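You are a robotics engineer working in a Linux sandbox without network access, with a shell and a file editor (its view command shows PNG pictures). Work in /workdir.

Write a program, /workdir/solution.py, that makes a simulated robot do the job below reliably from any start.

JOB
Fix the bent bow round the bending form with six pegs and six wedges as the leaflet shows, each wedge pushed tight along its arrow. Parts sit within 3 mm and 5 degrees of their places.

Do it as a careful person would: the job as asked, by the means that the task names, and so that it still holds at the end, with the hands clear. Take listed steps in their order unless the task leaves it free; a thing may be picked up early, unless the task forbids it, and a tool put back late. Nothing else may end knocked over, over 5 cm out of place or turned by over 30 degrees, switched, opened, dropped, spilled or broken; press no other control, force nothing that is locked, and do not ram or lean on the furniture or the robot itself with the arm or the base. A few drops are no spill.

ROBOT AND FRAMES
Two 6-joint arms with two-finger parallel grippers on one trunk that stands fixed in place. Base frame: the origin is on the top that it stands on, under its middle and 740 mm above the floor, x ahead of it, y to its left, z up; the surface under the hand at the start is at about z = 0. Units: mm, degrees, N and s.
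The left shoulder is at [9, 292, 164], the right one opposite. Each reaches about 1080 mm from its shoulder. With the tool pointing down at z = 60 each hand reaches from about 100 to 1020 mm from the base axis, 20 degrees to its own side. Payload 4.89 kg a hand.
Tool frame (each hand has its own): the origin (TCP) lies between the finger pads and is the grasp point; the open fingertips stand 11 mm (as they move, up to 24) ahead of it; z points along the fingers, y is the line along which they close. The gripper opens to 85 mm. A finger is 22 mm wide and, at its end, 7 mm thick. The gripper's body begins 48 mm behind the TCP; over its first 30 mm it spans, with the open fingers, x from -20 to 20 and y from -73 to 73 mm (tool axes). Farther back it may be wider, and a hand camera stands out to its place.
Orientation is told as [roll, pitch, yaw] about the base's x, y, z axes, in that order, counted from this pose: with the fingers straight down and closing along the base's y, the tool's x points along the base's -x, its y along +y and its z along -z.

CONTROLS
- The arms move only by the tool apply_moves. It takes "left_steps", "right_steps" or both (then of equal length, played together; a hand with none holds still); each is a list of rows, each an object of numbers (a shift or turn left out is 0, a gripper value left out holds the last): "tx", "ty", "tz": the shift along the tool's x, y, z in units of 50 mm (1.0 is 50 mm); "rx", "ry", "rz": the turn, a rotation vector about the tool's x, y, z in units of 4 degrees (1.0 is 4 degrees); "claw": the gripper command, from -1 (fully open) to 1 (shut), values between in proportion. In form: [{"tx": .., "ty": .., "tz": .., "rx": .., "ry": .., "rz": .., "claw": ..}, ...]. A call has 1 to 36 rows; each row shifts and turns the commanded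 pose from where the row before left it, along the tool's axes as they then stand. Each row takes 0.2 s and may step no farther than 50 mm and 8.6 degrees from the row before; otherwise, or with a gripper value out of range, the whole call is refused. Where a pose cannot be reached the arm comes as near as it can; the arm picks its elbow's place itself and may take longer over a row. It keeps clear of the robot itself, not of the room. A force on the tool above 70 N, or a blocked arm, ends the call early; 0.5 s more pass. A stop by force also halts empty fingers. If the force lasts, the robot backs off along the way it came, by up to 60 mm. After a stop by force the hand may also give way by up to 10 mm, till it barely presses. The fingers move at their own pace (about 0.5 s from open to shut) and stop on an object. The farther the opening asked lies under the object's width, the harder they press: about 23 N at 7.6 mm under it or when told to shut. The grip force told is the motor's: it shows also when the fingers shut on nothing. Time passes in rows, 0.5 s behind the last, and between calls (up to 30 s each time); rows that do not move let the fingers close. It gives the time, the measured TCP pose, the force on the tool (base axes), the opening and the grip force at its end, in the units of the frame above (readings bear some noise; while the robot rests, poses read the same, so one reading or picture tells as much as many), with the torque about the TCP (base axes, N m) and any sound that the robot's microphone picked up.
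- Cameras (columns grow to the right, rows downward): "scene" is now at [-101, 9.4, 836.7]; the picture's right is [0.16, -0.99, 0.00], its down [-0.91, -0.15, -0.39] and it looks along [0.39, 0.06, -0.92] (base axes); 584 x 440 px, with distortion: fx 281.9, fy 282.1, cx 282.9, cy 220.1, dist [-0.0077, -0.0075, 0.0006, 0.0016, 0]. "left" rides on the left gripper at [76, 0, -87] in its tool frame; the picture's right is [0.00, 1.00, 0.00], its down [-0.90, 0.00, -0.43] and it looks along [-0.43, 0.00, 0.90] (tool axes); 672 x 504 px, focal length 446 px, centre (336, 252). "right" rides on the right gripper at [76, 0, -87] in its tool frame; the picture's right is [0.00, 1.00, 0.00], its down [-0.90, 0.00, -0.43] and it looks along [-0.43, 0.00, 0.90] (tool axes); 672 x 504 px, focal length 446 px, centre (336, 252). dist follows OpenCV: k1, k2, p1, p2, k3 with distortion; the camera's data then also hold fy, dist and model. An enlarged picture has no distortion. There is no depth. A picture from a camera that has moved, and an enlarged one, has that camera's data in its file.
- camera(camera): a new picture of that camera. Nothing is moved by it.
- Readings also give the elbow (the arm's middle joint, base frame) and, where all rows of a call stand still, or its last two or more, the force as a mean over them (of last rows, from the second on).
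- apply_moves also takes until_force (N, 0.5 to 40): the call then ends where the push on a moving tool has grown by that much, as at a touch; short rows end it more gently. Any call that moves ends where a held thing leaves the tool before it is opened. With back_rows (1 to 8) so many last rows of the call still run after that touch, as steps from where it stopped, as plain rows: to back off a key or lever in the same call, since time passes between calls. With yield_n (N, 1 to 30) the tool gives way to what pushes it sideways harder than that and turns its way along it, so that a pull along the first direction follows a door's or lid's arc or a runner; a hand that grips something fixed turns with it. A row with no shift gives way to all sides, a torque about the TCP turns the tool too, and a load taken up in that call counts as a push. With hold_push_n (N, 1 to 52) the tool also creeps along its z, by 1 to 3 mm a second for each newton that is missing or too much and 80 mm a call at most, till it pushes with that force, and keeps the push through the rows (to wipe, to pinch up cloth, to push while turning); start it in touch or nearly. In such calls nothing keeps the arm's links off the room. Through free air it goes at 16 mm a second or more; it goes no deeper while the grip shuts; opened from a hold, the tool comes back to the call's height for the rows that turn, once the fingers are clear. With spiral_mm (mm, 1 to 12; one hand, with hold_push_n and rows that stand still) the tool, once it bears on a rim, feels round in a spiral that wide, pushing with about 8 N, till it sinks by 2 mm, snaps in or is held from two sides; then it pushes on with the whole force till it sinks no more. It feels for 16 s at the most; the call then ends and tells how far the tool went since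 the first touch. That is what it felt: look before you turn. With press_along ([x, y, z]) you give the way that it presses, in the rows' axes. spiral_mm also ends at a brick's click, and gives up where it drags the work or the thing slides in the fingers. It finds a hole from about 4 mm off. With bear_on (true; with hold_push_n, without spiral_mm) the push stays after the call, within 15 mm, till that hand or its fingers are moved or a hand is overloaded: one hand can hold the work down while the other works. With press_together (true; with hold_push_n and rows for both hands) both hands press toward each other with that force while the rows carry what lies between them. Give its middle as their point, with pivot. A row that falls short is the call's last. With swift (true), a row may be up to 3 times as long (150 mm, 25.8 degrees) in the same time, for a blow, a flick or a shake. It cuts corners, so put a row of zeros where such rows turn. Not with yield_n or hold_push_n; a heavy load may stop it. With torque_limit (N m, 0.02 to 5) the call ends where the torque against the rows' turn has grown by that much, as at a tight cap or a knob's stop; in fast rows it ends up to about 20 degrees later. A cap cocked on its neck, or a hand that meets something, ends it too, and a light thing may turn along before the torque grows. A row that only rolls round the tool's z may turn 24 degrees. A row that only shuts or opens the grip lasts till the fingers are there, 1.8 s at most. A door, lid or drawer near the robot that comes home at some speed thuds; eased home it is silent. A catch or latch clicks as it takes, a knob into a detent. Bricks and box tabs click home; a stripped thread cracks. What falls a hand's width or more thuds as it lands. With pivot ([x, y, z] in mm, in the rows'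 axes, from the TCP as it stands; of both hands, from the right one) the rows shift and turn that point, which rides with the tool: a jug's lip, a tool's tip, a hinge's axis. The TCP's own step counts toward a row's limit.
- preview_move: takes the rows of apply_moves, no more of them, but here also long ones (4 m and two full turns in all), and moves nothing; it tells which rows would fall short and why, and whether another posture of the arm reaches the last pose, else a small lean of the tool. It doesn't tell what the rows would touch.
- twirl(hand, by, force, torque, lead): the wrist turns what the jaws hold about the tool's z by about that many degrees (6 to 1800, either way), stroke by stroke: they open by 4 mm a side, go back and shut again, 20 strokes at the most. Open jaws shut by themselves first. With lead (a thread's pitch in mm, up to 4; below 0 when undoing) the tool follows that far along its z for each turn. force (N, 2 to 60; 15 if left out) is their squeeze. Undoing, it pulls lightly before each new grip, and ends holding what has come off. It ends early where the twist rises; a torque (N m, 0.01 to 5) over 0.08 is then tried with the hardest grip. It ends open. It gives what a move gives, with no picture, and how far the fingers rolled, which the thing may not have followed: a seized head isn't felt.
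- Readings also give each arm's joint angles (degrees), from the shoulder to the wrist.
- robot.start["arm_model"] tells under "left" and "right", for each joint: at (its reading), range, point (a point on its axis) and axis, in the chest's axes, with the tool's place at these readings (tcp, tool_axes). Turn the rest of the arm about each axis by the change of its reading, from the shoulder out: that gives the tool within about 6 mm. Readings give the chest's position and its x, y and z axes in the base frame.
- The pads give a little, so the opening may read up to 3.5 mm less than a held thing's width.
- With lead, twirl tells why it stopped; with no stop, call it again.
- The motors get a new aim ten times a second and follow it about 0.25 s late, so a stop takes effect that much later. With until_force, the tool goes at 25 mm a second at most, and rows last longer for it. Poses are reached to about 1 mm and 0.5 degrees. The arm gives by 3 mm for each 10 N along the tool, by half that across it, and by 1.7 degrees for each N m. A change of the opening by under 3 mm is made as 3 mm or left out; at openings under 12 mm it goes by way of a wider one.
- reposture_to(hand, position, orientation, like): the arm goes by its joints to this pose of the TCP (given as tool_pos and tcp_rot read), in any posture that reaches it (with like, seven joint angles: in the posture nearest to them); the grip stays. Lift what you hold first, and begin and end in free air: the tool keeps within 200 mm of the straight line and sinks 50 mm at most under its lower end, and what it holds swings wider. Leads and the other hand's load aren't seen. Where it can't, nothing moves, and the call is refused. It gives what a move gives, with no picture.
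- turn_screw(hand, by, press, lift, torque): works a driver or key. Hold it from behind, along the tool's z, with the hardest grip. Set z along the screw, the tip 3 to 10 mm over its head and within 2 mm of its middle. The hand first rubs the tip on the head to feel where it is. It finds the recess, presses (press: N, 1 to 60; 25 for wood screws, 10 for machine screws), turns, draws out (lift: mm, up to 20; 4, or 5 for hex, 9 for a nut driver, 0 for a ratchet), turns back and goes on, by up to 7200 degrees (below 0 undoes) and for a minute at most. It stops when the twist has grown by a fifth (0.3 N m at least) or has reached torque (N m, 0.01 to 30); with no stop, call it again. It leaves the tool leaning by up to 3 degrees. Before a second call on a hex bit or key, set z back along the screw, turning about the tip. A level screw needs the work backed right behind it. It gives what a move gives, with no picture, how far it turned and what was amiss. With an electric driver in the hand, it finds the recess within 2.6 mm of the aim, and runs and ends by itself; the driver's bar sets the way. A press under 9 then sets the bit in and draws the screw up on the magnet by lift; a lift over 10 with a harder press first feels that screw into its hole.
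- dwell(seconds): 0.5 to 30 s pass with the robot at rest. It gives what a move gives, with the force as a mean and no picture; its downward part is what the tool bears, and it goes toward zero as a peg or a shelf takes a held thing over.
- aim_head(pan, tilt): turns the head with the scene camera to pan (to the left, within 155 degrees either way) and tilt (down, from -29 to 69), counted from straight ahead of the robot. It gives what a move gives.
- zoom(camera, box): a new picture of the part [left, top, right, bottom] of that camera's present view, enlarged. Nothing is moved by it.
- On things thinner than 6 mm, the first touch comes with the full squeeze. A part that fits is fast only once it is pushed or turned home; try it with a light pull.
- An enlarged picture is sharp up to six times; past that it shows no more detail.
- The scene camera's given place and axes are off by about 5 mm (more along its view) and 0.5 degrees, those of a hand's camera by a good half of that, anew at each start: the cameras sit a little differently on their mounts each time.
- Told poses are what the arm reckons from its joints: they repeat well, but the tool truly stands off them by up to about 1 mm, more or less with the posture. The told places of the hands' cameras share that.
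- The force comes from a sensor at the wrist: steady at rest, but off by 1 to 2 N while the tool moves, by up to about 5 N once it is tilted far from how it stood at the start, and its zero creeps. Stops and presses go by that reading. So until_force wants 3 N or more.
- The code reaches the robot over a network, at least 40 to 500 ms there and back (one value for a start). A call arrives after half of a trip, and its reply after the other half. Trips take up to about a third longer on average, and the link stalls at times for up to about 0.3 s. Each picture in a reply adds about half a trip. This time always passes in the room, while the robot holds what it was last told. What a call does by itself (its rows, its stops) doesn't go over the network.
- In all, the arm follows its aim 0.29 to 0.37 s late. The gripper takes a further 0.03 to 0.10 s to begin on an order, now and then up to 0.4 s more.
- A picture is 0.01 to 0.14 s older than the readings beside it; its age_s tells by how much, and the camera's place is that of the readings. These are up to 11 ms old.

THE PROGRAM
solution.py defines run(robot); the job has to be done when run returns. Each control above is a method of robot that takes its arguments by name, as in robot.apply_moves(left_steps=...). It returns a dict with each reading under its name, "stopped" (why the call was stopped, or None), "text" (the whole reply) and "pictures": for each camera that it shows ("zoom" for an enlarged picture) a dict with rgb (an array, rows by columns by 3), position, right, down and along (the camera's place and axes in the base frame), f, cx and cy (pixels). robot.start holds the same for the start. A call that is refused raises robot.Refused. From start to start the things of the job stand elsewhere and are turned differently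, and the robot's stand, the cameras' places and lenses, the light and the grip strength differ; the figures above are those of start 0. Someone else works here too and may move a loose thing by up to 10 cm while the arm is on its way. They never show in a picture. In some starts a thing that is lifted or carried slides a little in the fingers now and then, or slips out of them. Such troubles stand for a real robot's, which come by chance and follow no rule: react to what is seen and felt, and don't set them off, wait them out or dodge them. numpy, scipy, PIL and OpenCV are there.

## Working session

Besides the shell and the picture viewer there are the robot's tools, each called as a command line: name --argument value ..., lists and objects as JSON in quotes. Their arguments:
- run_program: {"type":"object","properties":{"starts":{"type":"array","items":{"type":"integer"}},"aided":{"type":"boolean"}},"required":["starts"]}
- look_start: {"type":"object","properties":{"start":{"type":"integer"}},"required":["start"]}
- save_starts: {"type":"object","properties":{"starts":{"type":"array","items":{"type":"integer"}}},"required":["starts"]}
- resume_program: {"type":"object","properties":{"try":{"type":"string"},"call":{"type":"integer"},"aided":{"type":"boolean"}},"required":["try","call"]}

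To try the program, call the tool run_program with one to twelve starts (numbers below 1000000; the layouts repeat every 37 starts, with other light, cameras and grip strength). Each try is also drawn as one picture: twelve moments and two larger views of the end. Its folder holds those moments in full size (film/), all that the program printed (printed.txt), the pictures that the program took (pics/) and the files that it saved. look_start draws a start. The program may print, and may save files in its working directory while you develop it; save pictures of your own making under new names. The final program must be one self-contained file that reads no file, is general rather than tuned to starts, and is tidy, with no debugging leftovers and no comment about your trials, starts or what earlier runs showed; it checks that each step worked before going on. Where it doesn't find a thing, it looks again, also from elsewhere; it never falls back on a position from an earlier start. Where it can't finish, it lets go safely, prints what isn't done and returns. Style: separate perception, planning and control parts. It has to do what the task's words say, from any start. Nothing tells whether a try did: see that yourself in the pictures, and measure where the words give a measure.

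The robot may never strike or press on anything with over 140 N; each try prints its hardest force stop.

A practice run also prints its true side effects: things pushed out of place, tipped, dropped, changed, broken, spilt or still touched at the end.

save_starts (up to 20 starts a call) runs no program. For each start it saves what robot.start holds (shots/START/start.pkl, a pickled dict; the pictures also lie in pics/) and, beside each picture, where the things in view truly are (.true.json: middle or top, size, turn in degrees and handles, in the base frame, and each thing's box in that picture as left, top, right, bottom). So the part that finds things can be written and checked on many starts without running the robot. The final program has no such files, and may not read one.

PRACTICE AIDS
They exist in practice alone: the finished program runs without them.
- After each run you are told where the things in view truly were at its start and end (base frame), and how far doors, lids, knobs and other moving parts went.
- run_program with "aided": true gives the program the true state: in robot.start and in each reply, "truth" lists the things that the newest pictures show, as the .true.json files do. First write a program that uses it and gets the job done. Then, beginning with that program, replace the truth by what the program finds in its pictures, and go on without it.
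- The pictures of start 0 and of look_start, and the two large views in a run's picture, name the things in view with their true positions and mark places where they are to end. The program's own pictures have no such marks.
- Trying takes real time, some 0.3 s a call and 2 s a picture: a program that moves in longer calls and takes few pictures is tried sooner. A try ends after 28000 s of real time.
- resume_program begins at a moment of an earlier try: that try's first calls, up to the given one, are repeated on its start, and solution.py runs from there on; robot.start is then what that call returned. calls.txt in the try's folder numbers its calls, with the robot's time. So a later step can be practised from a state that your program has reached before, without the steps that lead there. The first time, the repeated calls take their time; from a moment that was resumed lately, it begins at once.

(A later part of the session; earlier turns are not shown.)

View /workdir/runs/014_start0/film.png

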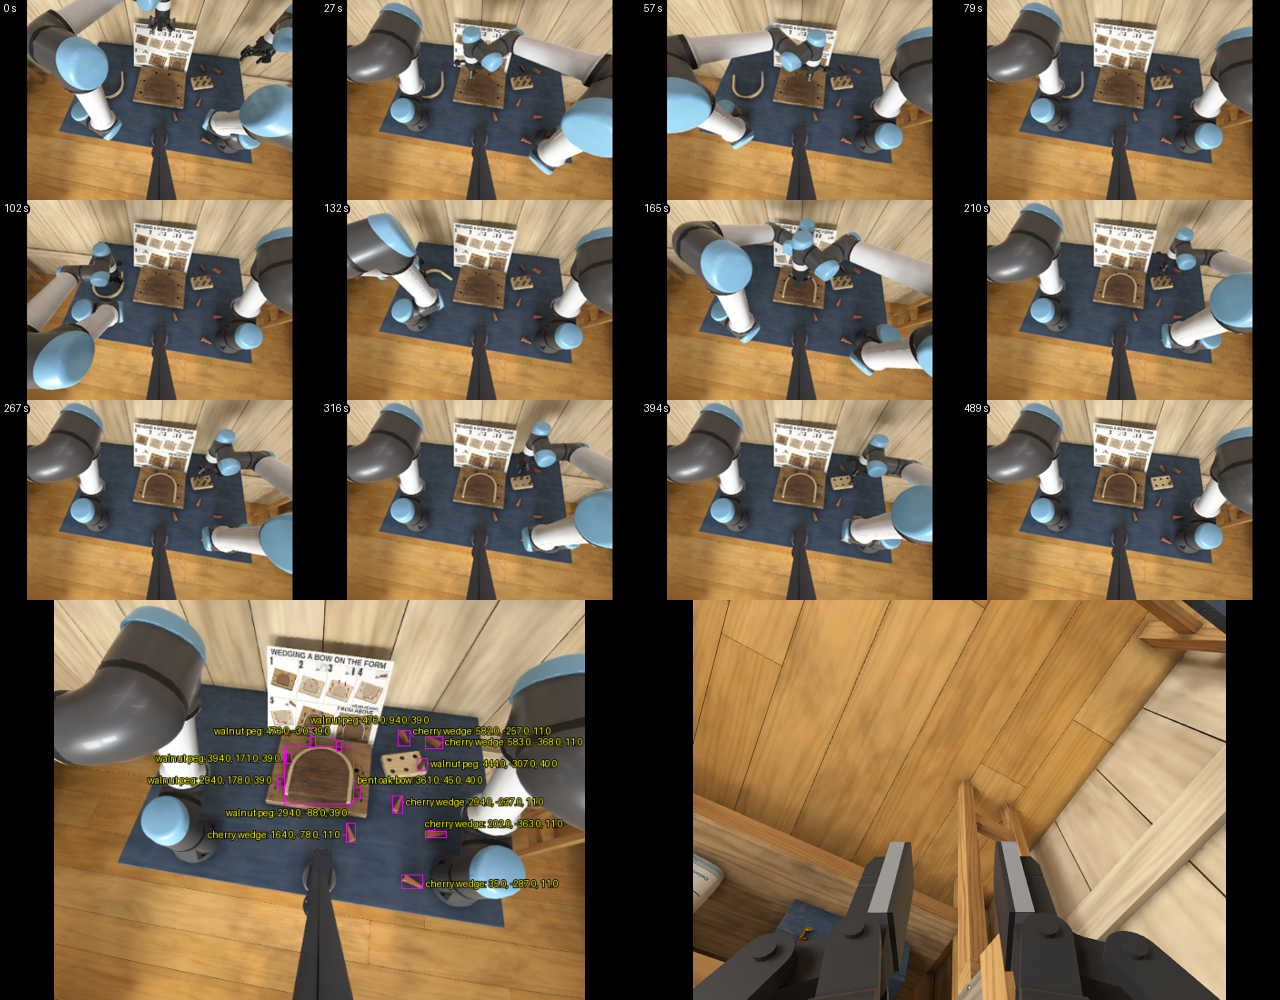

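```bash
cd /workdir && cat dev/mont.py; cd runs/014_start0 && python3 ../../dev/mont.py /tmp/m.png 3 0 0.7 v112_peg.jpg v135_peg.jpg v153_hover.jpg v160_load.jpg v168_hover.jpg v175_load.jpg; sed -n '/ 152 /,/ 194 /p' log.txt | grep -v identify | cut -c1-210
```

```text
import cv2,numpy as np,sys
# usage: mont.py out cols rot scale files...
out,cols,rot,sc=sys.argv[1],int(sys.argv[2]),int(sys.argv[3]),float(sys.argv[4])
ims=[cv2.imread(f) for f in sys.argv[5:]]
ims=[cv2.rotate(i,cv2.ROTATE_180) if rot else i for i in ims]
H=max(i.shape[0] for i in ims);W=max(i.shape[1] for i in ims)
o=[]
for i,f in zip(ims,sys.argv[5:]):
    c=np.zeros((H,W,3),np.uint8); c[:i.shape[0],:i.shape[1]]=i
    c=cv2.resize(c,None,fx=sc,fy=sc,interpolation=cv2.INTER_AREA)
    cv2.putText(c,f.split('/')[-1],(3,14),0,0.45,(0,255,255),1); o.append(c)
while len(o)%cols: o.append(np.zeros_like(o[0]))
cv2.imwrite(out,np.vstack([np.hstack(o[r:r+cols]) for r in range(0,len(o),cols)]))
 152 t242.6 r follow<travel<approach rows 13 [491.8, -292.1, 164.9] [-0.3, 0.0, -72.2] F [-0.4, 0.2, 0.2] T [-0.04, -0.06, 0.0] w 30.0 
  MOVE PEG_UPRIGHT (492.1,-291.5,6.0) yaw 107.7 tilt 0.0 take (492.1,-291.5,80.0) yaw -72.3 tilt 0.0 target (474.8,93.7,39.0) yaw 119.8 tilt 0.0 final True
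 153 camera confirm<fetch<set_peg {'camera': 'right'}
   refit peg (492.1,-292.0,6.0) yaw 107.7 tilt 0.0 0.82 [([492.0, -292.0, 40.0], -72.0, 0)]
 154 t244.3 r follow<move<pick rows 4 [492.3, -292.1, 110.0] [0.1, 0.0, -72.1] F [-0.3, 0.2, 0.0] T [-0.04, -0.05, 0.02] w 30.0 
 155 t246.6 r follow<move<pick rows 8 [492.4, -292.0, 79.9] [0.1, 0.0, -72.6] F [-0.3, 0.2, 0.3] T [-0.03, -0.05, 0.0] w 30.0 
 156 t247.9 r set_opening<pick<fetch rows 2 [492.3, -292.0, 79.9] [0.1, 0.0, -72.6] F [-0.4, 0.4, 0.8] T [-0.05, -0.06, 0.0] w 15.9 
 157 t250.5 r follow<move<pick rows 9 [491.8, -292.0, 164.4] [0.1, 0.0, -72.6] F [0.2, 0.6, -0.3] T [-0.06, 0.02, -0.02] w 15.9 
 159 t254.5 r follow<travel<set_peg rows 16 [474.5, 96.0, 153.4] [-0.2, 0.0, -60.0] F [-0.1, 0.0, 0.1] T [0.0, -0.02, 0.01] w 15.9 
 160 camera set_peg<attempt<g {'camera': 'right'}
  load peg moved [-0.99 -0.4   1.82] [0.43 1.23 0.  ] 0.77 (474.1,95.2,111.6) yaw 120.0 tilt 1.4 [([475.0, 95.0, 113.0], -60.0, 0)]
 161 t256.7 r follow<move<move_exactly rows 5 [474.0, 96.0, 109.9] [0.5, -1.5, -59.6] F [-0.1, 0.1, -0.1] T [-0.02, -0.02, 0.0] w 15.9 
 162 t257.9 r follow<move<move_exactly rows 2 [475.2, 96.3, 109.5] [0.5, -1.5, -59.6] F [0.0, 0.4, 0.3] T [-0.05, 0.0, 0.0] w 15.9 
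 163 t259.6 r follow<move<insert_peg rows 12 [474.7, 96.3, 101.5] [0.6, -1.3, -60.0] F [0.0, -0.4, 0.6] T [-0.08, -0.05, 0.01] w 15.9 STOP stopped in row 6 (right hand): the force on the tool changed by as much
 164 t260.9 r set_opening<release<insert_peg rows 2 [474.7, 96.3, 101.4] [0.6, -1.3, -60.0] F [-0.3, 0.0, 0.1] T [0.01, -0.05, 0.0] w 30.0 
 165 t262.1 r follow<move<rise rows 2 [474.6, 96.0, 109.3] [0.6, -1.3, -60.0] F [-0.1, 0.2, -0.3] T [-0.04, -0.03, -0.02] w 30.0 
##### done: set the left crown peg | call 165 real 179
 167 t267.4 r follow<travel<approach rows 15 [414.1, -210.8, 164.4] [0.5, 0.1, 47.6] F [-0.2, 0.8, -0.5] T [-0.11, -0.02, -0.01] w 30.0 
  MOVE PEG_UPRIGHT (413.8,-211.1,6.0) yaw 107.7 tilt 0.0 take (413.8,-211.1,80.0) yaw 47.7 tilt 0.0 target (292.9,178.7,39.0) yaw 119.8 tilt 0.0 final True
 168 camera confirm<fetch<set_peg {'camera': 'right'}
   refit peg (413.8,-210.9,6.0) yaw 107.7 tilt 0.0 0.85 [([414.0, -212.0, 40.0], -72.0, 0)]
 169 t269.0 r follow<move<pick rows 4 [413.3, -211.1, 110.2] [-0.2, 0.0, 47.6] F [-0.3, 0.1, 0.2] T [-0.01, -0.05, 0.01] w 30.0 
 170 t271.4 r follow<move<pick rows 8 [414.6, -210.8, 80.4] [-0.2, 0.0, 47.6] F [0.1, 0.1, 0.0] T [-0.01, 0.02, 0.0] w 30.0 
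 171 t272.9 r set_opening<pick<fetch rows 2 [414.6, -210.8, 80.5] [-0.2, 0.0, 47.6] F [-0.1, 0.1, 0.3] T [-0.01, 0.01, 0.01] w 15.9 
 172 t275.4 r follow<move<pick rows 9 [414.2, -210.8, 164.7] [-0.2, 0.1, 47.6] F [0.0, 0.0, -0.5] T [0.0, -0.01, -0.02] w 15.9 
 174 t279.2 r follow<travel<set_peg rows 15 [290.8, 179.0, 155.6] [0.2, -0.1, 60.3] F [-0.4, 0.3, -0.2] T [-0.05, -0.07, 0.01] w 15.9 
 175 camera set_peg<attempt<g {'camera': 'right'}
  load peg moved [-0.16  1.11  0.37] [-0.11  0.47  0.  ] 0.84 (289.7,179.7,115.2) yaw 120.3 tilt 0.5 [([291.0, 178.0, 115.0], -60.0, 0)]
 176 t281.2 r follow<move<move_exactly rows 5 [292.7, 178.6, 108.7] [-0.2, -0.4, 60.3] F [0.3, 0.2, 0.4] T [-0.02, 0.04, 0.0] w 15.9 
 177 t284.6 r follow<move<insert_peg rows 13 [292.8, 179.0, 79.4] [-0.2, -0.4, 60.3] F [-1.6, -1.2, 9.8] T [-0.09, 0.02, -0.01] w 15.9 
 178 t286.3 r set_opening<release<insert_peg rows 2 [292.8, 179.0, 79.5] [-0.2, -0.4, 60.3] F [-0.3, -0.1, 0.1] T [0.02, -0.05, 0.0] w 30.0 
 179 t287.6 r follow<move<rise rows 3 [293.0, 178.5, 104.8] [-0.2, -0.4, 60.3] F [-0.3, 0.2, -0.2] T [-0.02, -0.04, -0.02] w 30.0 
##### done: set the left leg peg | call 179 real 194
 181 t291.8 r follow<travel<approach rows 12 [428.6, -259.9, 162.9] [0.3, -0.1, 17.7] F [0.1, 0.6, -0.4] T [-0.08, 0.02, -0.01] w 30.0 
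  MOVE PEG_UPRIGHT (429.0,-259.0,6.0) yaw 107.7 tilt 0.0 take (429.0,-259.0,80.0) yaw 17.7 tilt 0.0 target (393.7,171.4,39.0) yaw 119.8 tilt 0.0 final True
 182 camera confirm<fetch<set_peg {'camera': 'right'}
   refit peg (429.4,-259.0,6.0) yaw 107.7 tilt 0.0 0.88 [([429.0, -260.0, 40.0], -72.0, 0)]
 183 t293.4 r follow<move<pick rows 4 [429.5, -259.1, 110.1] [0.2, -0.1, 17.7] F [0.2, 0.5, 0.3] T [-0.07, 0.01, 0.01] w 30.0 
 184 t295.8 r follow<move<pick rows 8 [428.8, -259.1, 79.5] [-0.3, -0.1, 17.7] F [-0.1, 0.6, -0.1] T [-0.08, -0.01, 0.0] w 30.0 
 185 t297.1 r set_opening<pick<fetch rows 2 [428.9, -259.1, 79.6] [-0.3, -0.1, 17.7] F [0.2, 0.5, 0.5] T [-0.06, 0.04, 0.0] w 15.9 
 186 t299.6 r follow<move<pick rows 9 [428.9, -259.3, 164.9] [-0.3, -0.1, 17.7] F [-0.1, 0.1, -0.7] T [-0.03, -0.02, -0.03] w 15.9 
 188 t303.6 r follow<travel<set_peg rows 16 [393.6, 173.3, 153.5] [0.2, 0.0, 30.2] F [-0.1, -0.3, 0.2] T [0.04, -0.03, 0.0] w 15.9 
 189 camera set_peg<attempt<g {'camera': 'right'}
  load peg moved [-0.34  0.54 -0.67] [-0.11  0.39  0.  ] 0.76 (393.4,174.0,114.2) yaw 120.2 tilt 0.5 [([395.0, 173.0, 114.0], -60.0, 0)]
 190 t305.8 r follow<move<move_exactly rows 5 [392.9, 171.4, 107.5] [-0.1, -0.4, 30.2] F [-0.2, 0.5, 0.1] T [-0.07, -0.02, 0.01] w 15.9 
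 191 t309.1 r follow<move<insert_peg rows 13 [393.0, 171.9, 78.7] [0.0, -0.3, 30.2] F [-0.7, 0.2, 1.1] T [-0.02, 0.0, 0.01] w 15.9 STOP stopped in row 13 (right hand): the force on the tool changed by as much a
 192 t310.4 r set_opening<release<insert_peg rows 2 [393.0, 172.0, 78.7] [0.0, -0.3, 30.2] F [-0.1, 0.3, 0.3] T [-0.05, -0.01, 0.01] w 30.0 
 193 t311.7 r follow<move<rise rows 3 [392.9, 171.8, 108.9] [0.0, -0.3, 30.2] F [-0.2, 0.5, -0.7] T [-0.07, -0.04, -0.02] w 30.0 
##### done: set the left shoulder peg | call 193 real 209
 195 t316.1 r follow<travel<approach rows 14 [461.3, -196.0, 164.3] [0.3, 0.2, -72.3] F [0.0, 0.7, -0.1] T [-0.1, 0.0, -0.01] w 30.0 
  MOVE PEG_UPRIGHT (461.7,-195.9,6.0) yaw 107.7 tilt 0.0 take (461.7,-195.9,80.0) yaw -72.3 tilt 0.0 target (474.5,-3.3,39.0) yaw 119.8 tilt 0.0 final True
 196 camera confirm<fetch<set_peg {'camera': 'right'}
   refit peg (461.5,-196.1,6.0) yaw 107.7 tilt 0.0 0.86 [([462.0, -197.0, 40.0], -72.0, 0)]
 197 t317.7 r follow<move<pick rows 4 [461.9, -196.2, 110.5] [-0.3, -0.2, -72.3] F [0.3, 0.6, 0.4] T [-0.07, 0.04, 0.0] w 30.0 
 198 t320.1 r follow<move<pick rows 8 [461.9, -196.0, 79.7] [0.1, 0.2, -72.3] F [0.0, 0.3, 0.2] T [-0.06, 0.02, 0.0] w 30.0 
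 199 t321.4 r set_opening<pick<fetch rows 2 [461.9, -196.0, 79.6] [0.1, 0.1, -72.3] F [0.1, 0.3, 0.0] T [-0.04, 0.03, -0.01] w 15.9 
 200 t323.9 r follow<move<pick rows 9 [461.6, -196.4, 164.9] [0.1, 0.1, -72.3] F [-0.2, 0.3, -0.3] T [-0.05, -0.02, -0.02] w 15.9 
 202 t326.3 r follow<travel<set_peg rows 8 [474.9, -2.0, 153.2] [-0.2, 0.2, -60.0] F [0.2, 0.2, -0.5] T [-0.02, 0.02, -0.01] w 15.9 
 203 camera set_peg<attempt<g {'camera': 'right'}
  load peg moved [-1.76 -0.65  1.01] [0.39 1.01 0.  ] 0.78 (474.7,-3.5,112.2) yaw 120.0 tilt 1.3 [([475.0, -3.0, 114.0], -60.0, 0)]
 204 t328.5 r follow<move<move_exactly rows 5 [475.0, -0.4, 109.3] [0.5, -1.0, -59.9] F [-0.3, 0.3, -0.2] T [-0.03, -0.04, 0.0] w 15.9 
 205 t329.6 r follow<move<move_exactly rows 2 [475.0, -0.5, 109.4] [0.5, -1.0, -60.0] F [0.0, 0.3, 0.1] T [-0.04, -0.01, 0.0] w 15.9 
 206 t332.5 r follow<move<insert_peg rows 13 [474.5, -1.0, 84.4] [0.4, -1.2, -59.6] F [2.1, 0.2, -5.4] T [-0.01, 0.02, 0.01] w 15.9 STOP stopped in row 12 (right hand): the force on the tool changed by as much 
 207 t334.3 r set_opening<release<insert_peg rows 2 [474.5, -1.0, 84.7] [0.4, -1.2, -59.6] F [0.3, 0.3, 0.2] T [-0.05, 0.04, 0.0] w 30.0 
 208 t335.6 r follow<move<rise rows 3 [473.6, -0.5, 110.8] [0.4, -1.2, -59.6] F [0.4, 0.2, -0.7] T [-0.03, 0.05, -0.03] w 30.0 
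##### done: set the right crown peg | call 208 real 224
 210 t338.3 r follow<travel<approach rows 7 [476.6, -243.7, 165.0] [-0.3, -0.1, -72.2] F [0.2, 0.4, -0.3] T [-0.05, 0.03, -0.01] w 30.0 
  MOVE PEG_UPRIGHT (477.0,-243.7,6.0) yaw 107.7 tilt 0.0 take (477.0,-243.7,80.0) yaw -72.3 tilt 0.0 target (292.1,-87.1,39.0) yaw 119.8 tilt 0.0 final True
 211 camera confirm<fetch<set_peg {'camera': 'right'}
   refit peg (476.9,-243.9,6.0) yaw 107.7 tilt 0.0 0.91 [([477.0, -245.0, 40.0], -72.0, 0)]
 212 t340.0 r follow<move<pick rows 4 [477.5, -243.1, 110.8] [0.2, -0.2, -72.2] F [0.0, -0.3, 0.7] T [0.03, 0.0, 0.0] w 30.0 
 213 t342.4 r follow<move<pick rows 8 [477.1, -244.2, 79.5] [0.1, 0.2, -72.6] F [0.0, 0.7, 0.2] T [-0.09, 0.01, 0.0] w 30.0 
 214 t343.7 r set_opening<pick<fetch rows 2 [477.1, -244.2, 79.6] [0.1, 0.2, -72.6] F [-0.3, 0.6, 0.5] T [-0.09, -0.05, -0.01] w 15.9 
 215 t346.2 r follow<move<pick rows 9 [477.1, -244.6, 164.7] [-0.3, 0.2, -72.6] F [-0.4, 0.2, -0.5] T [-0.02, -0.06, -0.03] w 15.9 
 217 t349.0 r follow<travel<set_peg rows 10 [293.3, -87.1, 153.1] [0.1, 0.2, -59.8] F [0.0, -0.2, -0.1] T [0.04, -0.02, -0.01] w 15.9 
 218 camera set_peg<attempt<g {'camera': 'right'}
  load peg moved [ 0.04 -0.21 -0.32] [ 0.16  0.24 -0.  ] 0.81 (293.0,-87.0,113.4) yaw 120.2 tilt 0.4 [([293.0, -87.0, 114.0], -60.0, 0)]
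 219 t351.2 r follow<move<move_exactly rows 5 [293.4, -86.8, 107.6] [0.3, -0.5, -59.8] F [0.0, 0.3, -0.3] T [-0.04, 0.0, 0.0] w 15.9 
 220 t352.3 r follow<move<move_exactly rows 2 [293.4, -86.9, 107.6] [0.3, -0.5, -59.8] F [0.0, 0.5, -0.3] T [-0.06, 0.0, 0.0] w 15.9 
 221 t355.2 r follow<move<insert_peg rows 12 [293.9, -87.1, 78.4] [0.4, 0.0, -59.8] F [-0.8, 0.0, 1.0] T [-0.05, -0.08, 0.02] w 15.9 STOP stopped in row 12 (right hand): the force on the tool changed by as much
 222 t356.6 r set_opening<release<insert_peg rows 2 [293.9, -87.1, 78.3] [0.4, 0.0, -59.8] F [-0.6, 0.4, 0.1] T [-0.07, -0.09, 0.01] w 30.0 
 223 t357.9 r follow<move<rise rows 3 [293.9, -87.0, 109.0] [0.4, 0.0, -59.8] F [-0.2, 0.3, -0.4] T [-0.04, -0.03, -0.02] w 30.0 
##### done: set the right leg peg | call 223 real 237
 225 t365.9 r follow<travel<approach rows 17 [518.0, -284.2, 121.8] [-0.3, 45.1, 17.4] F [-0.9, 0.8, 1.8] T [-0.04, -0.25, 0.12] w 35.9 
  MOVE PEG_LYING (467.5,-299.8,26.0) yaw 17.7 tilt 0.0 take (480.2,-295.7,52.7) yaw 17.7 tilt 45.0 target (350.9,45.6,88.0) yaw -0.2 tilt 0.0 final False
 226 camera confirm<fetch<set_peg {'camera': 'right'}
   refit peg (466.9,-299.4,26.0) yaw 18.1 tilt 0.0 0.44 [([444.0, -307.0, 40.0], -72.0, 0)]
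 228 t368.4 r follow<travel<look_over rows 7 [433.9, -309.2, 229.1] [0.3, -0.3, 16.7] F [0.4, 0.4, -0.7] T [-0.03, 0.06, -0.02] w 0.0 
 229 camera look_over<look_for<confirm {'camera': 'right'}
  find peg block []
  find peg [('PEG_UPRIGHT', '(436.3,-308.5,26.0) yaw -4.0 tilt 0.0', [([444.0, -307.0, 40.0], -72.0, 0)]), ('PEG_LYING', '(542.3,-9.7,-0.0) yaw 88.4 tilt 0.0', []), ('PEG_LYING', '(372.4,-123.7,0.0) yaw 0.3 til
 231 t374.2 r follow<travel<approach rows 19 [435.7, -309.5, 184.7] [0.0, -0.1, -124.2] F [0.2, 0.4, 0.4] T [-0.06, 0.02, 0.02] w 30.0 
  MOVE PEG_UPRIGHT (436.3,-308.5,26.0) yaw -4.0 tilt 0.0 take (436.3,-308.5,100.0) yaw -124.0 tilt 0.0 target (392.9,-80.5,39.0) yaw -0.2 tilt 0.0 final True
 232 camera confirm<fetch<set_peg {'camera': 'right'}
   refit peg (443.1,-308.1,26.0) yaw -4.0 tilt 0.0 0.51 [([444.0, -307.0, 40.0], -72.0, 0)]
 234 t376.1 r follow<travel<approach rows 2 [447.2, -300.0, 184.7] [0.0, -0.1, -120.0] F [-0.6, 0.4, 0.2] T [-0.06, -0.12, 0.0] w 30.0 
  MOVE PEG_UPRIGHT (446.9,-300.5,26.0) yaw -0.0 tilt 0.0 take (446.9,-300.5,100.0) yaw -120.0 tilt 0.0 target (392.9,-80.5,39.0) yaw -0.2 tilt 0.0 final True
 235 camera confirm<fetch<set_peg {'camera': 'right'}
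   refit peg (448.0,-298.9,26.0) yaw -0.0 tilt 0.0 0.51 [([444.0, -307.0, 40.0], -72.0, 0)]
 236 t377.8 r follow<move<pick rows 4 [447.5, -299.2, 130.7] [0.0, -0.1, -120.1] F [-0.3, 0.1, 0.3] T [0.0, -0.04, 0.0] w 30.0 
 237 t380.1 r follow<move<pick rows 8 [448.3, -298.1, 100.0] [0.0, -0.1, -120.1] F [0.1, 0.4, 0.0] T [-0.06, 0.01, 0.0] w 30.0 
 238 t381.4 r set_opening<pick<fetch rows 2 [448.3, -298.1, 100.0] [0.0, -0.1, -120.1] F [-0.2, 0.6, 0.0] T [-0.07, -0.04, 0.01] w 0.0 
 239 t382.8 r set_opening<pick<fetch rows 2 [448.3, -298.1, 100.0] [0.0, -0.1, -120.1] F [-0.1, 0.3, -0.1] T [-0.03, -0.01, 0.01] w 30.0 
##### set the right shoulder peg: the peg was missed | call 239 real 253
 240 t384.1 r follow<move<rise rows 3 [448.0, -297.8, 123.9] [0.0, -0.1, -120.1] F [-0.6, 0.7, -0.8] T [-0.08, -0.09, -0.01] w 30.0 
 242 t386.1 r follow<travel<approach rows 3 [447.8, -299.7, 184.9] [0.0, -0.1, -120.1] F [-0.2, 0.2, -0.4] T [-0.03, -0.03, -0.01] w 30.0 
  MOVE PEG_UPRIGHT (448.0,-298.9,26.0) yaw -0.0 tilt 0.0 take (448.0,-298.9,100.0) yaw -120.0 tilt 0.0 target (392.9,-80.5,39.0) yaw -0.2 tilt 0.0 final True
 243 camera confirm<fetch<set_peg {'camera': 'right'}
   refit peg (449.3,-299.9,26.0) yaw -0.0 tilt 0.0 0.51 [([444.0, -307.0, 40.0], -72.0, 0)]
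 244 t387.9 r follow<move<pick rows 4 [449.5, -299.7, 129.5] [-0.2, 0.3, -119.8] F [0.2, 0.5, -0.1] T [-0.07, 0.03, 0.01] w 30.0 
 245 t390.0 r follow<move<pick rows 7 [449.8, -300.0, 100.5] [0.1, -0.1, -119.8] F [-0.3, 0.5, 0.1] T [-0.07, -0.05, 0.0] w 30.0 
 246 t391.7 r set_opening<pick<fetch rows 2 [449.8, -300.0, 100.5] [0.1, -0.1, -119.8] F [-0.3, 0.4, 0.1] T [-0.06, -0.03, 0.0] w 0.0 
 247 t393.1 r set_opening<pick<fetch rows 2 [449.8, -300.0, 100.5] [0.1, -0.1, -119.8] F [-0.2, 0.3, 0.2] T [-0.05, -0.03, 0.01] w 30.0 
##### set the right shoulder peg: the peg was missed | call 247 real 258
 248 t394.4 r follow<move<rise rows 3 [449.6, -300.2, 123.4] [0.1, -0.1, -119.8] F [-0.3, 0.2, -0.5] T [-0.01, -0.05, -0.02] w 30.0 
 250 t396.1 r follow<travel<approach rows 3 [449.2, -300.2, 185.4] [0.1, -0.1, -120.3] F [-0.7, 0.6, -0.9] T [-0.08, -0.11, 0.0] w 30.0 
  MOVE PEG_UPRIGHT (449.3,-299.9,26.0) yaw -0.0 tilt 0.0 take (449.3,-299.9,100.0) yaw -120.0 tilt 0.0 target (392.9,-80.5,39.0) yaw -0.2 tilt 0.0 final True
 251 camera confirm<fetch<set_peg {'camera': 'right'}
   refit peg (449.6,-299.9,26.0) yaw -0.0 tilt 0.0 0.5 [([444.0, -307.0, 40.0], -72.0, 0)]
 253 t398.4 r follow<travel<approach rows 3 [449.0, -299.6, 185.1] [-0.1, 0.1, -107.9] F [-0.1, 0.4, -0.3] T [-0.06, -0.01, -0.01] w 30.0 
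  MOVE PEG_UPRIGHT (449.6,-299.8,26.0) yaw 12.0 tilt 0.0 take (449.6,-299.8,100.0) yaw -108.0 tilt 0.0 target (392.9,-80.5,39.0) yaw -0.2 tilt 0.0 final True
 254 camera confirm<fetch<set_peg {'camera': 'right'}
   refit peg (448.3,-298.5,26.0) yaw 12.0 tilt 0.0 0.5 [([444.0, -307.0, 40.0], -72.0, 0)]
 256 t402.9 r follow<travel<look_over rows 17 [416.9, -310.3, 229.2] [0.1, -0.2, 17.1] F [0.2, 0.7, -0.6] T [-0.1, 0.03, -0.01] w 0.0 
 257 camera look_over<look_for<confirm {'camera': 'right'}
  find peg block [('BLOCK_FLAT', '(445.1,-251.4,26.0) yaw 107.8 tilt 0.0', [([453.0, -252.0, 13.0], -72.0, 0)])]
   refit peg (483.8,-290.1,32.0) yaw 107.8 tilt 0.0 0.0 []
   refit peg (440.8,-307.5,32.0) yaw 107.8 tilt 0.0 0.58 [([444.0, -307.0, 40.0], -72.0, 0)]
   refit peg (468.8,-244.5,32.0) yaw 107.8 tilt 0.0 0.0 []
   refit peg (421.1,-258.8,32.0) yaw 107.8 tilt 0.0 0.01 []
   refit peg (452.1,-198.3,32.0) yaw 107.8 tilt 0.0 0.0 []
   refit peg (406.2,-212.0,32.0) yaw 107.8 tilt 0.0 0.0 []
  find peg [('PEG_LYING', '(539.8,-67.5,-0.0) yaw 83.8 tilt 0.0', []), ('PEG_LYING', '(379.7,-123.9,0.0) yaw 0.2 tilt 0.0', [])]
 259 t407.8 r follow<travel<approach rows 13 [441.6, -307.0, 191.1] [-0.2, 0.1, -72.0] F [-0.2, 0.4, 0.3] T [-0.06, -0.04, 0.01] w 30.0 
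  MOVE PEG_UPRIGHT (440.8,-307.5,32.0) yaw 107.8 tilt 0.0 take (440.8,-307.5,106.0) yaw -72.2 tilt 0.0 target (392.9,-80.5,39.0) yaw 119.8 tilt 0.0 final True
 260 camera confirm<fetch<set_peg {'camera': 'right'}
   refit peg (445.0,-309.1,32.0) yaw 107.8 tilt 0.0 0.34 [([444.0, -307.0, 40.0], -72.0, 0)]
 262 t415.5 r follow<travel<approach rows 32 [440.0, -296.9, 190.9] [0.2, 0.3, 167.6] F [-0.3, 0.1, 0.0] T [0.01, -0.07, 0.0] w 30.0 
  MOVE PEG_UPRIGHT (440.1,-297.3,32.0) yaw -12.0 tilt 0.0 take (440.1,-297.3,106.0) yaw 168.0 tilt 0.0 target (392.9,-80.5,39.0) yaw -0.2 tilt 0.0 final True
 263 camera confirm<fetch<set_peg {'camera': 'right'}
   refit peg (439.0,-297.4,32.0) yaw -12.0 tilt 0.0 0.03 [([444.0, -307.0, 40.0], -72.0, 0)]
 265 t424.1 r follow<travel<approach rows 36 [454.0, -308.4, 191.4] [-0.1, 0.1, -112.1] F [-0.6, 0.3, -0.2] T [-0.05, -0.07, -0.01] w 30.0 
  MOVE PEG_UPRIGHT (453.8,-308.0,32.0) yaw 8.0 tilt 0.0 take (453.8,-308.0,106.0) yaw -112.0 tilt 0.0 target (392.9,-80.5,39.0) yaw -0.2 tilt 0.0 final True
 266 camera confirm<fetch<set_peg {'camera': 'right'}
   refit peg (458.8,-308.5,32.0) yaw 8.0 tilt 0.0 0.01 [([444.0, -307.0, 40.0], -72.0, 0)]
 267 t425.9 r follow<move<pick rows 4 [449.6, -299.3, 136.0] [-0.1, 0.1, -112.0] F [0.0, 0.6, 0.4] T [-0.08, -0.01, 0.01] w 30.0 
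 268 t428.2 r follow<move<pick rows 8 [449.9, -299.1, 105.6] [-0.1, 0.1, -112.0] F [0.1, 0.4, -0.3] T [-0.06, 0.01, 0.0] w 30.0 
 269 t429.5 r set_opening<pick<fetch rows 2 [449.8, -299.0, 105.6] [0.1, -0.3, -112.0] F [0.2, 0.3, 0.0] T [-0.03, 0.02, 0.0] w 0.0 
 270 t430.8 r set_opening<pick<fetch rows 2 [449.8, -299.0, 105.5] [0.1, -0.3, -112.0] F [0.1, 0.3, 0.3] T [-0.03, 0.01, 0.01] w 30.0 
##### set the right shoulder peg: the peg was missed | call 270 real 280
 271 t431.9 r follow<move<rise rows 2 [449.6, -298.8, 124.1] [0.1, -0.3, -112.0] F [0.0, 0.7, -0.4] T [-0.08, 0.0, -0.02] w 30.0 
 273 t433.7 r follow<travel<approach rows 3 [450.0, -298.7, 191.2] [-0.2, 0.1, -112.0] F [-0.4, 0.1, -0.5] T [-0.01, -0.05, -0.02] w 30.0 
  MOVE PEG_UPRIGHT (450.0,-298.9,32.0) yaw 8.0 tilt 0.0 take (450.0,-298.9,106.0) yaw -112.0 tilt 0.0 target (392.9,-80.5,39.0) yaw -0.2 tilt 0.0 final True
 274 camera confirm<fetch<set_peg {'camera': 'right'}
   refit peg (449.3,-296.0,32.0) yaw 8.0 tilt 0.0 0.54 [([444.0, -307.0, 40.0], -72.0, 0)]
 276 t436.0 r follow<travel<approach rows 4 [447.7, -297.2, 190.7] [-0.2, 0.1, -127.8] F [0.4, 0.0, -0.3] T [0.01, 0.04, -0.02] w 30.0 
  MOVE PEG_UPRIGHT (447.6,-296.5,32.0) yaw -8.0 tilt 0.0 take (447.6,-296.5,106.0) yaw -128.0 tilt 0.0 target (392.9,-80.5,39.0) yaw -0.2 tilt 0.0 final True
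 277 camera confirm<fetch<set_peg {'camera': 'right'}
   refit peg (452.0,-298.1,32.0) yaw -8.0 tilt 0.0 0.62 [([444.0, -307.0, 40.0], -72.0, 0)]
 279 t438.0 r follow<travel<approach rows 4 [451.7, -298.0, 191.2] [0.1, -0.1, -111.9] F [-0.2, -0.1, -0.5] T [0.02, -0.02, 0.0] w 30.0 
  MOVE PEG_UPRIGHT (451.9,-298.2,32.0) yaw 8.0 tilt 0.0 take (451.9,-298.2,106.0) yaw -112.0 tilt 0.0 target (392.9,-80.5,39.0) yaw -0.2 tilt 0.0 final True
 280 camera confirm<fetch<set_peg {'camera': 'right'}
   refit peg (449.6,-295.9,32.0) yaw 8.0 tilt 0.0 0.51 [([444.0, -307.0, 40.0], -72.0, 0)]
 281 t439.8 r follow<move<pick rows 4 [448.2, -295.4, 135.8] [0.2, 0.0, -116.1] F [-0.1, 0.0, 0.3] T [0.01, -0.02, 0.01] w 30.0 
 282 t441.9 r follow<move<pick rows 7 [448.3, -295.7, 105.8] [0.2, 0.0, -116.1] F [-0.3, -0.1, 0.0] T [0.03, -0.05, -0.01] w 30.0 
 283 t443.4 r set_opening<pick<fetch rows 2 [448.3, -295.7, 105.8] [0.2, 0.0, -116.1] F [-0.2, 0.0, 0.3] T [0.0, -0.02, -0.01] w 0.0 
 284 t444.7 r set_opening<pick<fetch rows 2 [448.3, -295.7, 105.7] [0.2, 0.0, -116.1] F [-0.3, 0.0, 0.3] T [0.01, -0.04, -0.01] w 30.0 
##### set the right shoulder peg: the peg was missed | call 284 real 288
 285 t445.8 r follow<move<rise rows 2 [448.5, -295.5, 123.8] [0.2, 0.0, -116.1] F [-0.2, 0.7, -0.7] T [-0.08, -0.04, -0.02] w 30.0 
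 287 t447.6 r follow<travel<approach rows 3 [448.5, -296.5, 191.7] [-0.3, 0.2, -116.1] F [-0.1, 0.7, -0.5] T [-0.09, -0.01, -0.03] w 30.0 
  MOVE PEG_UPRIGHT (448.2,-295.7,32.0) yaw 4.0 tilt 0.0 take (448.2,-295.7,106.0) yaw -116.0 tilt 0.0 target (392.9,-80.5,39.0) yaw -0.2 tilt 0.0 final True
 288 camera confirm<fetch<set_peg {'camera': 'right'}
   refit peg (449.6,-296.0,32.0) yaw 4.0 tilt 0.0 0.52 [([444.0, -307.0, 40.0], -72.0, 0)]
 289 t449.5 r follow<move<pick rows 4 [450.4, -296.7, 135.4] [0.0, -0.2, -116.1] F [-0.5, 1.0, 0.3] T [-0.13, -0.08, 0.01] w 30.0 
 290 t451.6 r follow<move<pick rows 7 [450.1, -297.7, 105.9] [0.1, 0.0, -115.8] F [0.2, 0.7, 0.4] T [-0.09, 0.02, 0.0] w 30.0 
 291 t452.9 r set_opening<pick<fetch rows 2 [450.1, -297.5, 105.9] [0.1, 0.0, -115.8] F [-0.1, 0.5, 0.2] T [-0.05, -0.03, 0.0] w 0.0 
 292 t454.2 r set_opening<pick<fetch rows 2 [450.1, -297.5, 105.8] [0.1, 0.0, -115.8] F [0.1, 0.6, 0.3] T [-0.07, 0.01, -0.01] w 30.0 
##### set the right shoulder peg: the peg was missed | call 292 real 292
 293 t455.4 r follow<move<rise rows 2 [450.0, -297.6, 124.0] [0.1, 0.0, -115.8] F [-0.2, 0.4, -0.4] T [-0.06, -0.03, -0.02] w 30.0 
 295 t457.2 r follow<travel<approach rows 3 [450.5, -296.7, 191.4] [0.2, 0.0, -115.8] F [0.2, 0.5, -0.4] T [-0.05, 0.02, -0.02] w 30.0 
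  MOVE PEG_UPRIGHT (450.3,-297.1,32.0) yaw 4.0 tilt 0.0 take (450.3,-297.1,106.0) yaw -116.0 tilt 0.0 target (392.9,-80.5,39.0) yaw -0.2 tilt 0.0 final True
 296 camera confirm<fetch<set_peg {'camera': 'right'}
   refit peg (448.7,-296.0,32.0) yaw 4.0 tilt 0.0 0.55 [([444.0, -307.0, 40.0], -72.0, 0)]
 298 t465.8 r follow<travel<approach rows 36 [450.0, -296.4, 191.3] [0.2, -0.2, 167.9] F [0.2, 0.8, -0.4] T [-0.11, 0.02, 0.0] w 30.0 
 299 t466.7 r follow<travel<approach rows 1 [450.0, -296.4, 191.3] [0.2, -0.2, 167.8] F [0.2, 0.6, -0.5] T [-0.09, 0.03, 0.0] w 30.0 
  MOVE PEG_UPRIGHT (448.7,-296.3,32.0) yaw -12.0 tilt 0.0 take (448.7,-296.3,106.0) yaw 168.0 tilt 0.0 target (392.9,-80.5,39.0) yaw -0.2 tilt 0.0 final True
 300 camera confirm<fetch<set_peg {'camera': 'right'}
   refit peg (453.6,-292.6,32.0) yaw -12.0 tilt 0.0 0.0 [([444.0, -307.0, 40.0], -72.0, 0)]
 302 t475.3 r follow<travel<approach rows 36 [454.4, -307.3, 190.8] [0.0, 0.2, -108.1] F [0.2, 0.5, 0.0] T [-0.06, 0.04, 0.0] w 30.0 
  MOVE PEG_UPRIGHT (454.3,-306.8,32.0) yaw 12.0 tilt 0.0 take (454.3,-306.8,106.0) yaw -108.0 tilt 0.0 target (392.9,-80.5,39.0) yaw -0.2 tilt 0.0 final True
 303 camera confirm<fetch<set_peg {'camera': 'right'}
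   refit peg (460.0,-309.3,32.0) yaw 12.0 tilt 0.0 0.0 [([444.0, -307.0, 40.0], -72.0, 0)]
 305 t477.4 r follow<travel<approach rows 4 [448.1, -296.8, 191.2] [0.1, 0.2, -127.9] F [-0.1, 0.9, 0.0] T [-0.13, -0.02, 0.0] w 30.0 
  MOVE PEG_UPRIGHT (447.8,-297.4,32.0) yaw -8.0 tilt 0.0 take (447.8,-297.4,106.0) yaw -128.0 tilt 0.0 target (392.9,-80.5,39.0) yaw -0.2 tilt 0.0 final True
 306 camera confirm<fetch<set_peg {'camera': 'right'}
   refit peg (451.8,-298.6,32.0) yaw -8.0 tilt 0.0 0.58 [([444.0, -307.0, 40.0], -72.0, 0)]
 307 t479.2 r follow<move<pick rows 4 [451.4, -298.9, 136.6] [0.0, 0.2, -127.8] F [-0.1, 0.4, 0.7] T [-0.05, 0.0, 0.01] w 30.0 
 308 t481.5 r follow<move<pick rows 8 [451.8, -299.0, 105.4] [-0.3, -0.2, -128.3] F [0.5, 0.3, 0.2] T [-0.03, 0.06, 0.0] w 30.0 
 309 t482.8 r set_opening<pick<fetch rows 2 [451.8, -299.0, 105.4] [-0.3, -0.2, -128.3] F [0.1, 0.4, 0.4] T [-0.05, 0.01, 0.0] w 0.0 
 310 t484.1 r set_opening<pick<fetch rows 2 [451.8, -299.0, 105.4] [-0.3, -0.2, -128.3] F [0.2, 0.7, 0.2] T [-0.09, 0.01, 0.01] w 30.0 
##### set the right shoulder peg: the peg was missed | call 310 real 307
 311 t485.3 r follow<move<rise rows 2 [451.7, -298.2, 124.2] [-0.3, -0.2, -128.3] F [-0.1, 0.5, -0.3] T [-0.07, -0.01, -0.02] w 30.0 
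 313 t489.1 r follow<travel<rest rows 15 [158.0, -786.3, 341.6] [-0.1, -0.1, -60.0] F [0.1, 1.0, -0.6] T [-0.13, 0.02, -0.01] w 30.0 
##### NOT DONE: set the right shoulder peg | call 313 real 309
##### NOT DONE: drive the left crown wedge | call 313 real 309
##### NOT DONE: drive the left leg wedge | call 313 real 309
##### NOT DONE: drive the left shoulder wedge | call 313 real 309
##### NOT DONE: drive the right crown wedge | call 313 real 309
##### NOT DONE: drive the right leg wedge | call 313 real 309
##### NOT DONE: drive the right shoulder wedge | call 313 real 309
```

View /tmp/m.png

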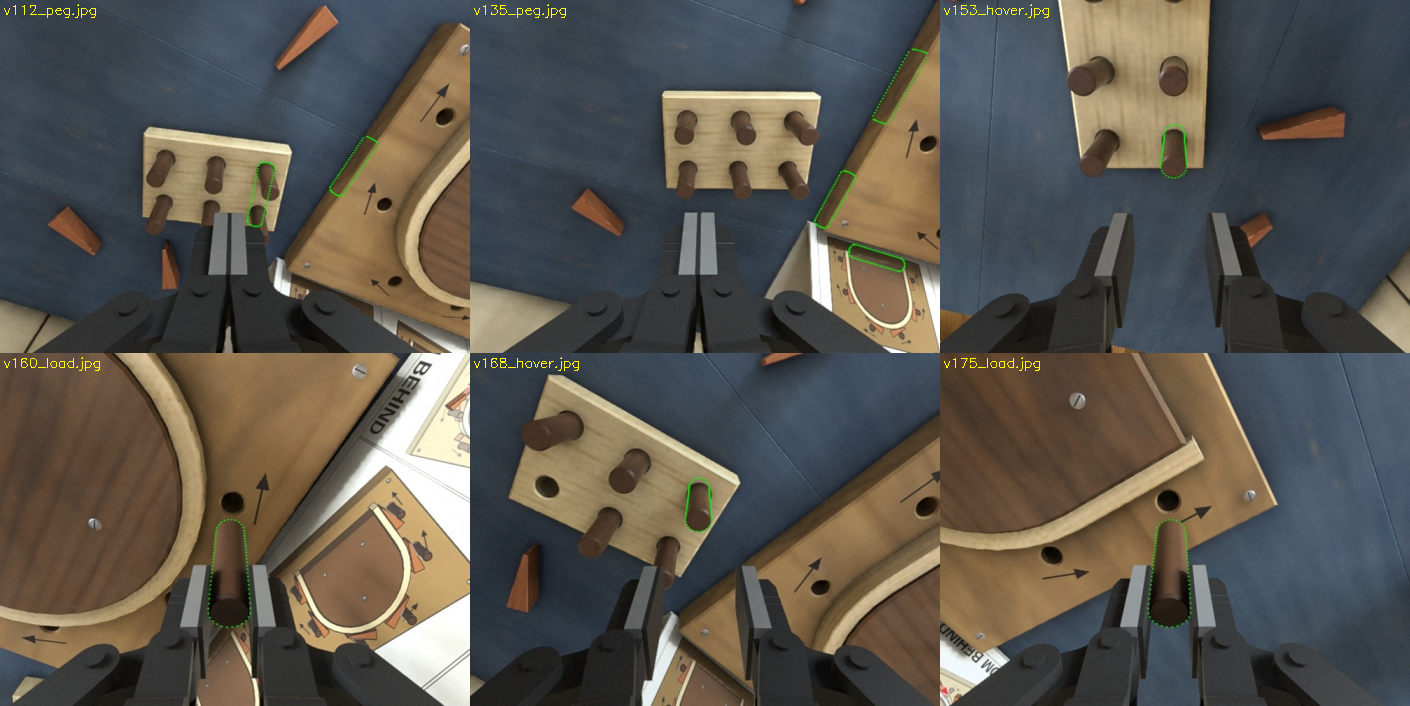

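```bash
cd /workdir && python3 - <<'E'
import cv2,numpy as np
ims=[cv2.resize(cv2.imread(f'shots/{s}/pics/000_scene.png'),None,fx=.45,fy=.45,interpolation=cv2.INTER_AREA) for s in range(36)]
for s,i in enumerate(ims): cv2.putText(i,str(s),(3,14),0,0.5,(0,255,255),1)
cv2.imwrite('/tmp/m.png',np.vstack([np.hstack(ims[r:r+6]) for r in range(0,36,6)]))
E
cat dev/viz.py dev/layouts.py dev/tools.py
```

```text
import sys; sys.path.insert(0,'/workdir'); sys.path.insert(0,'/workdir/dev')
import numpy as np, cv2
from solution import *
from tools import load
np.set_printoptions(suppress=True,precision=2,linewidth=200)
def tool_of(pic):
    told=View(pic,np.eye(4)).told
    c,s=np.cos(np.radians(25.4)),np.sin(np.radians(25.4))
    M=np.eye(4); M[:3,0]=(0,1,0); M[:3,1]=(-c,0,-s); M[:3,2]=(-s,0,c); M[:3,3]=(76.4,0,-87)
    return told@inverse(M)
def draw(im,view,shape,pose,k=1,col=(0,255,0)):
    for cr,cc in((False,col),(True,(255,255,0))):
        p,_=shape.edges(pose,view.eye,cr)
        for u,v in view.pixels(p):
            if abs(u)<5000 and abs(v)<5000: cv2.circle(im,(int(round(((u+.5)*k-.5)*8)),int(round(((v+.5)*k-.5)*8))),6,cc,-1,cv2.LINE_AA,3)
def say(p): return f"({p[0,3]:.1f},{p[1,3]:.1f},{p[2,3]:.1f}) yaw {yaw_of(p):.1f} tilt {tilt_of(p):.1f}"
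from viz import *
import json,glob,pickle
def truth(s):
    out=[]
    for f in sorted(glob.glob(f'shots/{s}/pics/*.true.json')):
        for t in json.load(open(f))['things']:
            if not any(o['name']==t['name'] and o['centre']==t['centre'] for o in out): out.append(t)
    return out
if __name__=='__main__':
  for s in range(37):
    T=truth(s); st=pickle.load(open(f'shots/{s}/start.pkl','rb')); v=View(st['pictures']['scene'],np.eye(4))
    b=find_board(v,(350,0),250,np.arange(-20,21,2))
    line=f"{s:2d} B({b[0,3]:.0f},{b[1,3]:.0f}) "
    for t in T:
        if 'bow' in t['name']:
            h=t['yaw']+90; c=np.array(t['centre'][:2])+97.7*circle(np.array(h))[:2]
            line+=f"bow({t['centre'][0]:.0f},{t['centre'][1]:.0f},h{wrap(h):.0f}) r={np.hypot(c[0]-60,c[1]-420):.0f} "
    line+='W:'+' '.join(f"({t['centre'][0]:.0f},{t['centre'][1]:.0f}){'*' if np.hypot(t['centre'][0]-60,t['centre'][1]+420)<270 else ''}{'m' if np.hypot(*t['centre'][:2])<160 else ''}" for t in T if 'wedge' in t['name'])
    print(line)
import numpy as np, cv2, json
def load(path):
    d=json.load(open(path.replace('.png','.json')))
    for k in ('position','right','down','along'): d[k]=np.array(d[k],float)
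    d['rgb']=cv2.imread(path)[...,::-1].copy()
    return d
def proj(p,P):
    d=np.asarray(P,float)-p['position']; z=d@p['along']
    return np.stack([p['cx']+p['f']*(d@p['right'])/z,p['cy']+p.get('fy',p['f'])*(d@p['down'])/z],-1)
def ray(p,uv):
    uv=np.asarray(uv,float)
    return p['along']+((uv[...,:1]-p['cx'])/p['f'])*p['right']+((uv[...,1:]-p['cy'])/p.get('fy',p['f']))*p['down']
def onplane(p,uv,z):
    r=ray(p,uv); return p['position']+r*((z-p['position'][2])/r[...,2:])
def ortho(p,z,x0,x1,y0,y1,res):
    xs=np.arange(x1,x0,-res); ys=np.arange(y1,y0,-res)
    X,Y=np.meshgrid(xs,ys,indexing='ij')
    uv=proj(p,np.stack([X,Y,np.full_like(X,z)],-1)).astype(np.float32)
    return cv2.remap(p['rgb'],uv[...,0],uv[...,1],cv2.INTER_CUBIC)
def tri(ps,uvs):
    A=np.zeros((3,3));b=np.zeros(3)
    for p,uv in zip(ps,uvs):
        r=ray(p,uv); r/=np.linalg.norm(r); M=np.eye(3)-np.outer(r,r); A+=M; b+=M@p['position']
    return np.linalg.solve(A,b)
from scipy.spatial.transform import Rotation as Rot
def corrected(p,m):
    A=np.stack([p['right'],p['down'],p['along']],1)
    A2=A@Rot.from_rotvec(np.radians(m[3:6])).as_matrix()
    q=dict(p); q.update(position=p['position']+A@m[:3],right=A2[:,0],down=A2[:,1],along=A2[:,2]); return q
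def orthof(p,c,yaw,z,x0,x1,y0,y1,res,grid=10):
    xs=np.arange(x1,x0,-res); ys=np.arange(y1,y0,-res)
    X,Y=np.meshgrid(xs,ys,indexing='ij'); a=np.radians(yaw)
    uv=proj(p,np.stack([c[0]+X*np.cos(a)-Y*np.sin(a),c[1]+X*np.sin(a)+Y*np.cos(a),np.full_like(X,z)],-1)).astype(np.float32)
    im=cv2.remap(p['rgb'],uv[...,0],uv[...,1],cv2.INTER_CUBIC)
    if grid:
        for x in np.arange(np.ceil(x0/grid)*grid,x1,grid):
            for y in np.arange(np.ceil(y0/grid)*grid,y1,grid):
                cv2.circle(im,(int(round((y1-y)/res)),int(round((x1-x)/res))),1,(255,255,0) if x==0 or y==0 else (0,255,0),-1)
    return im
```

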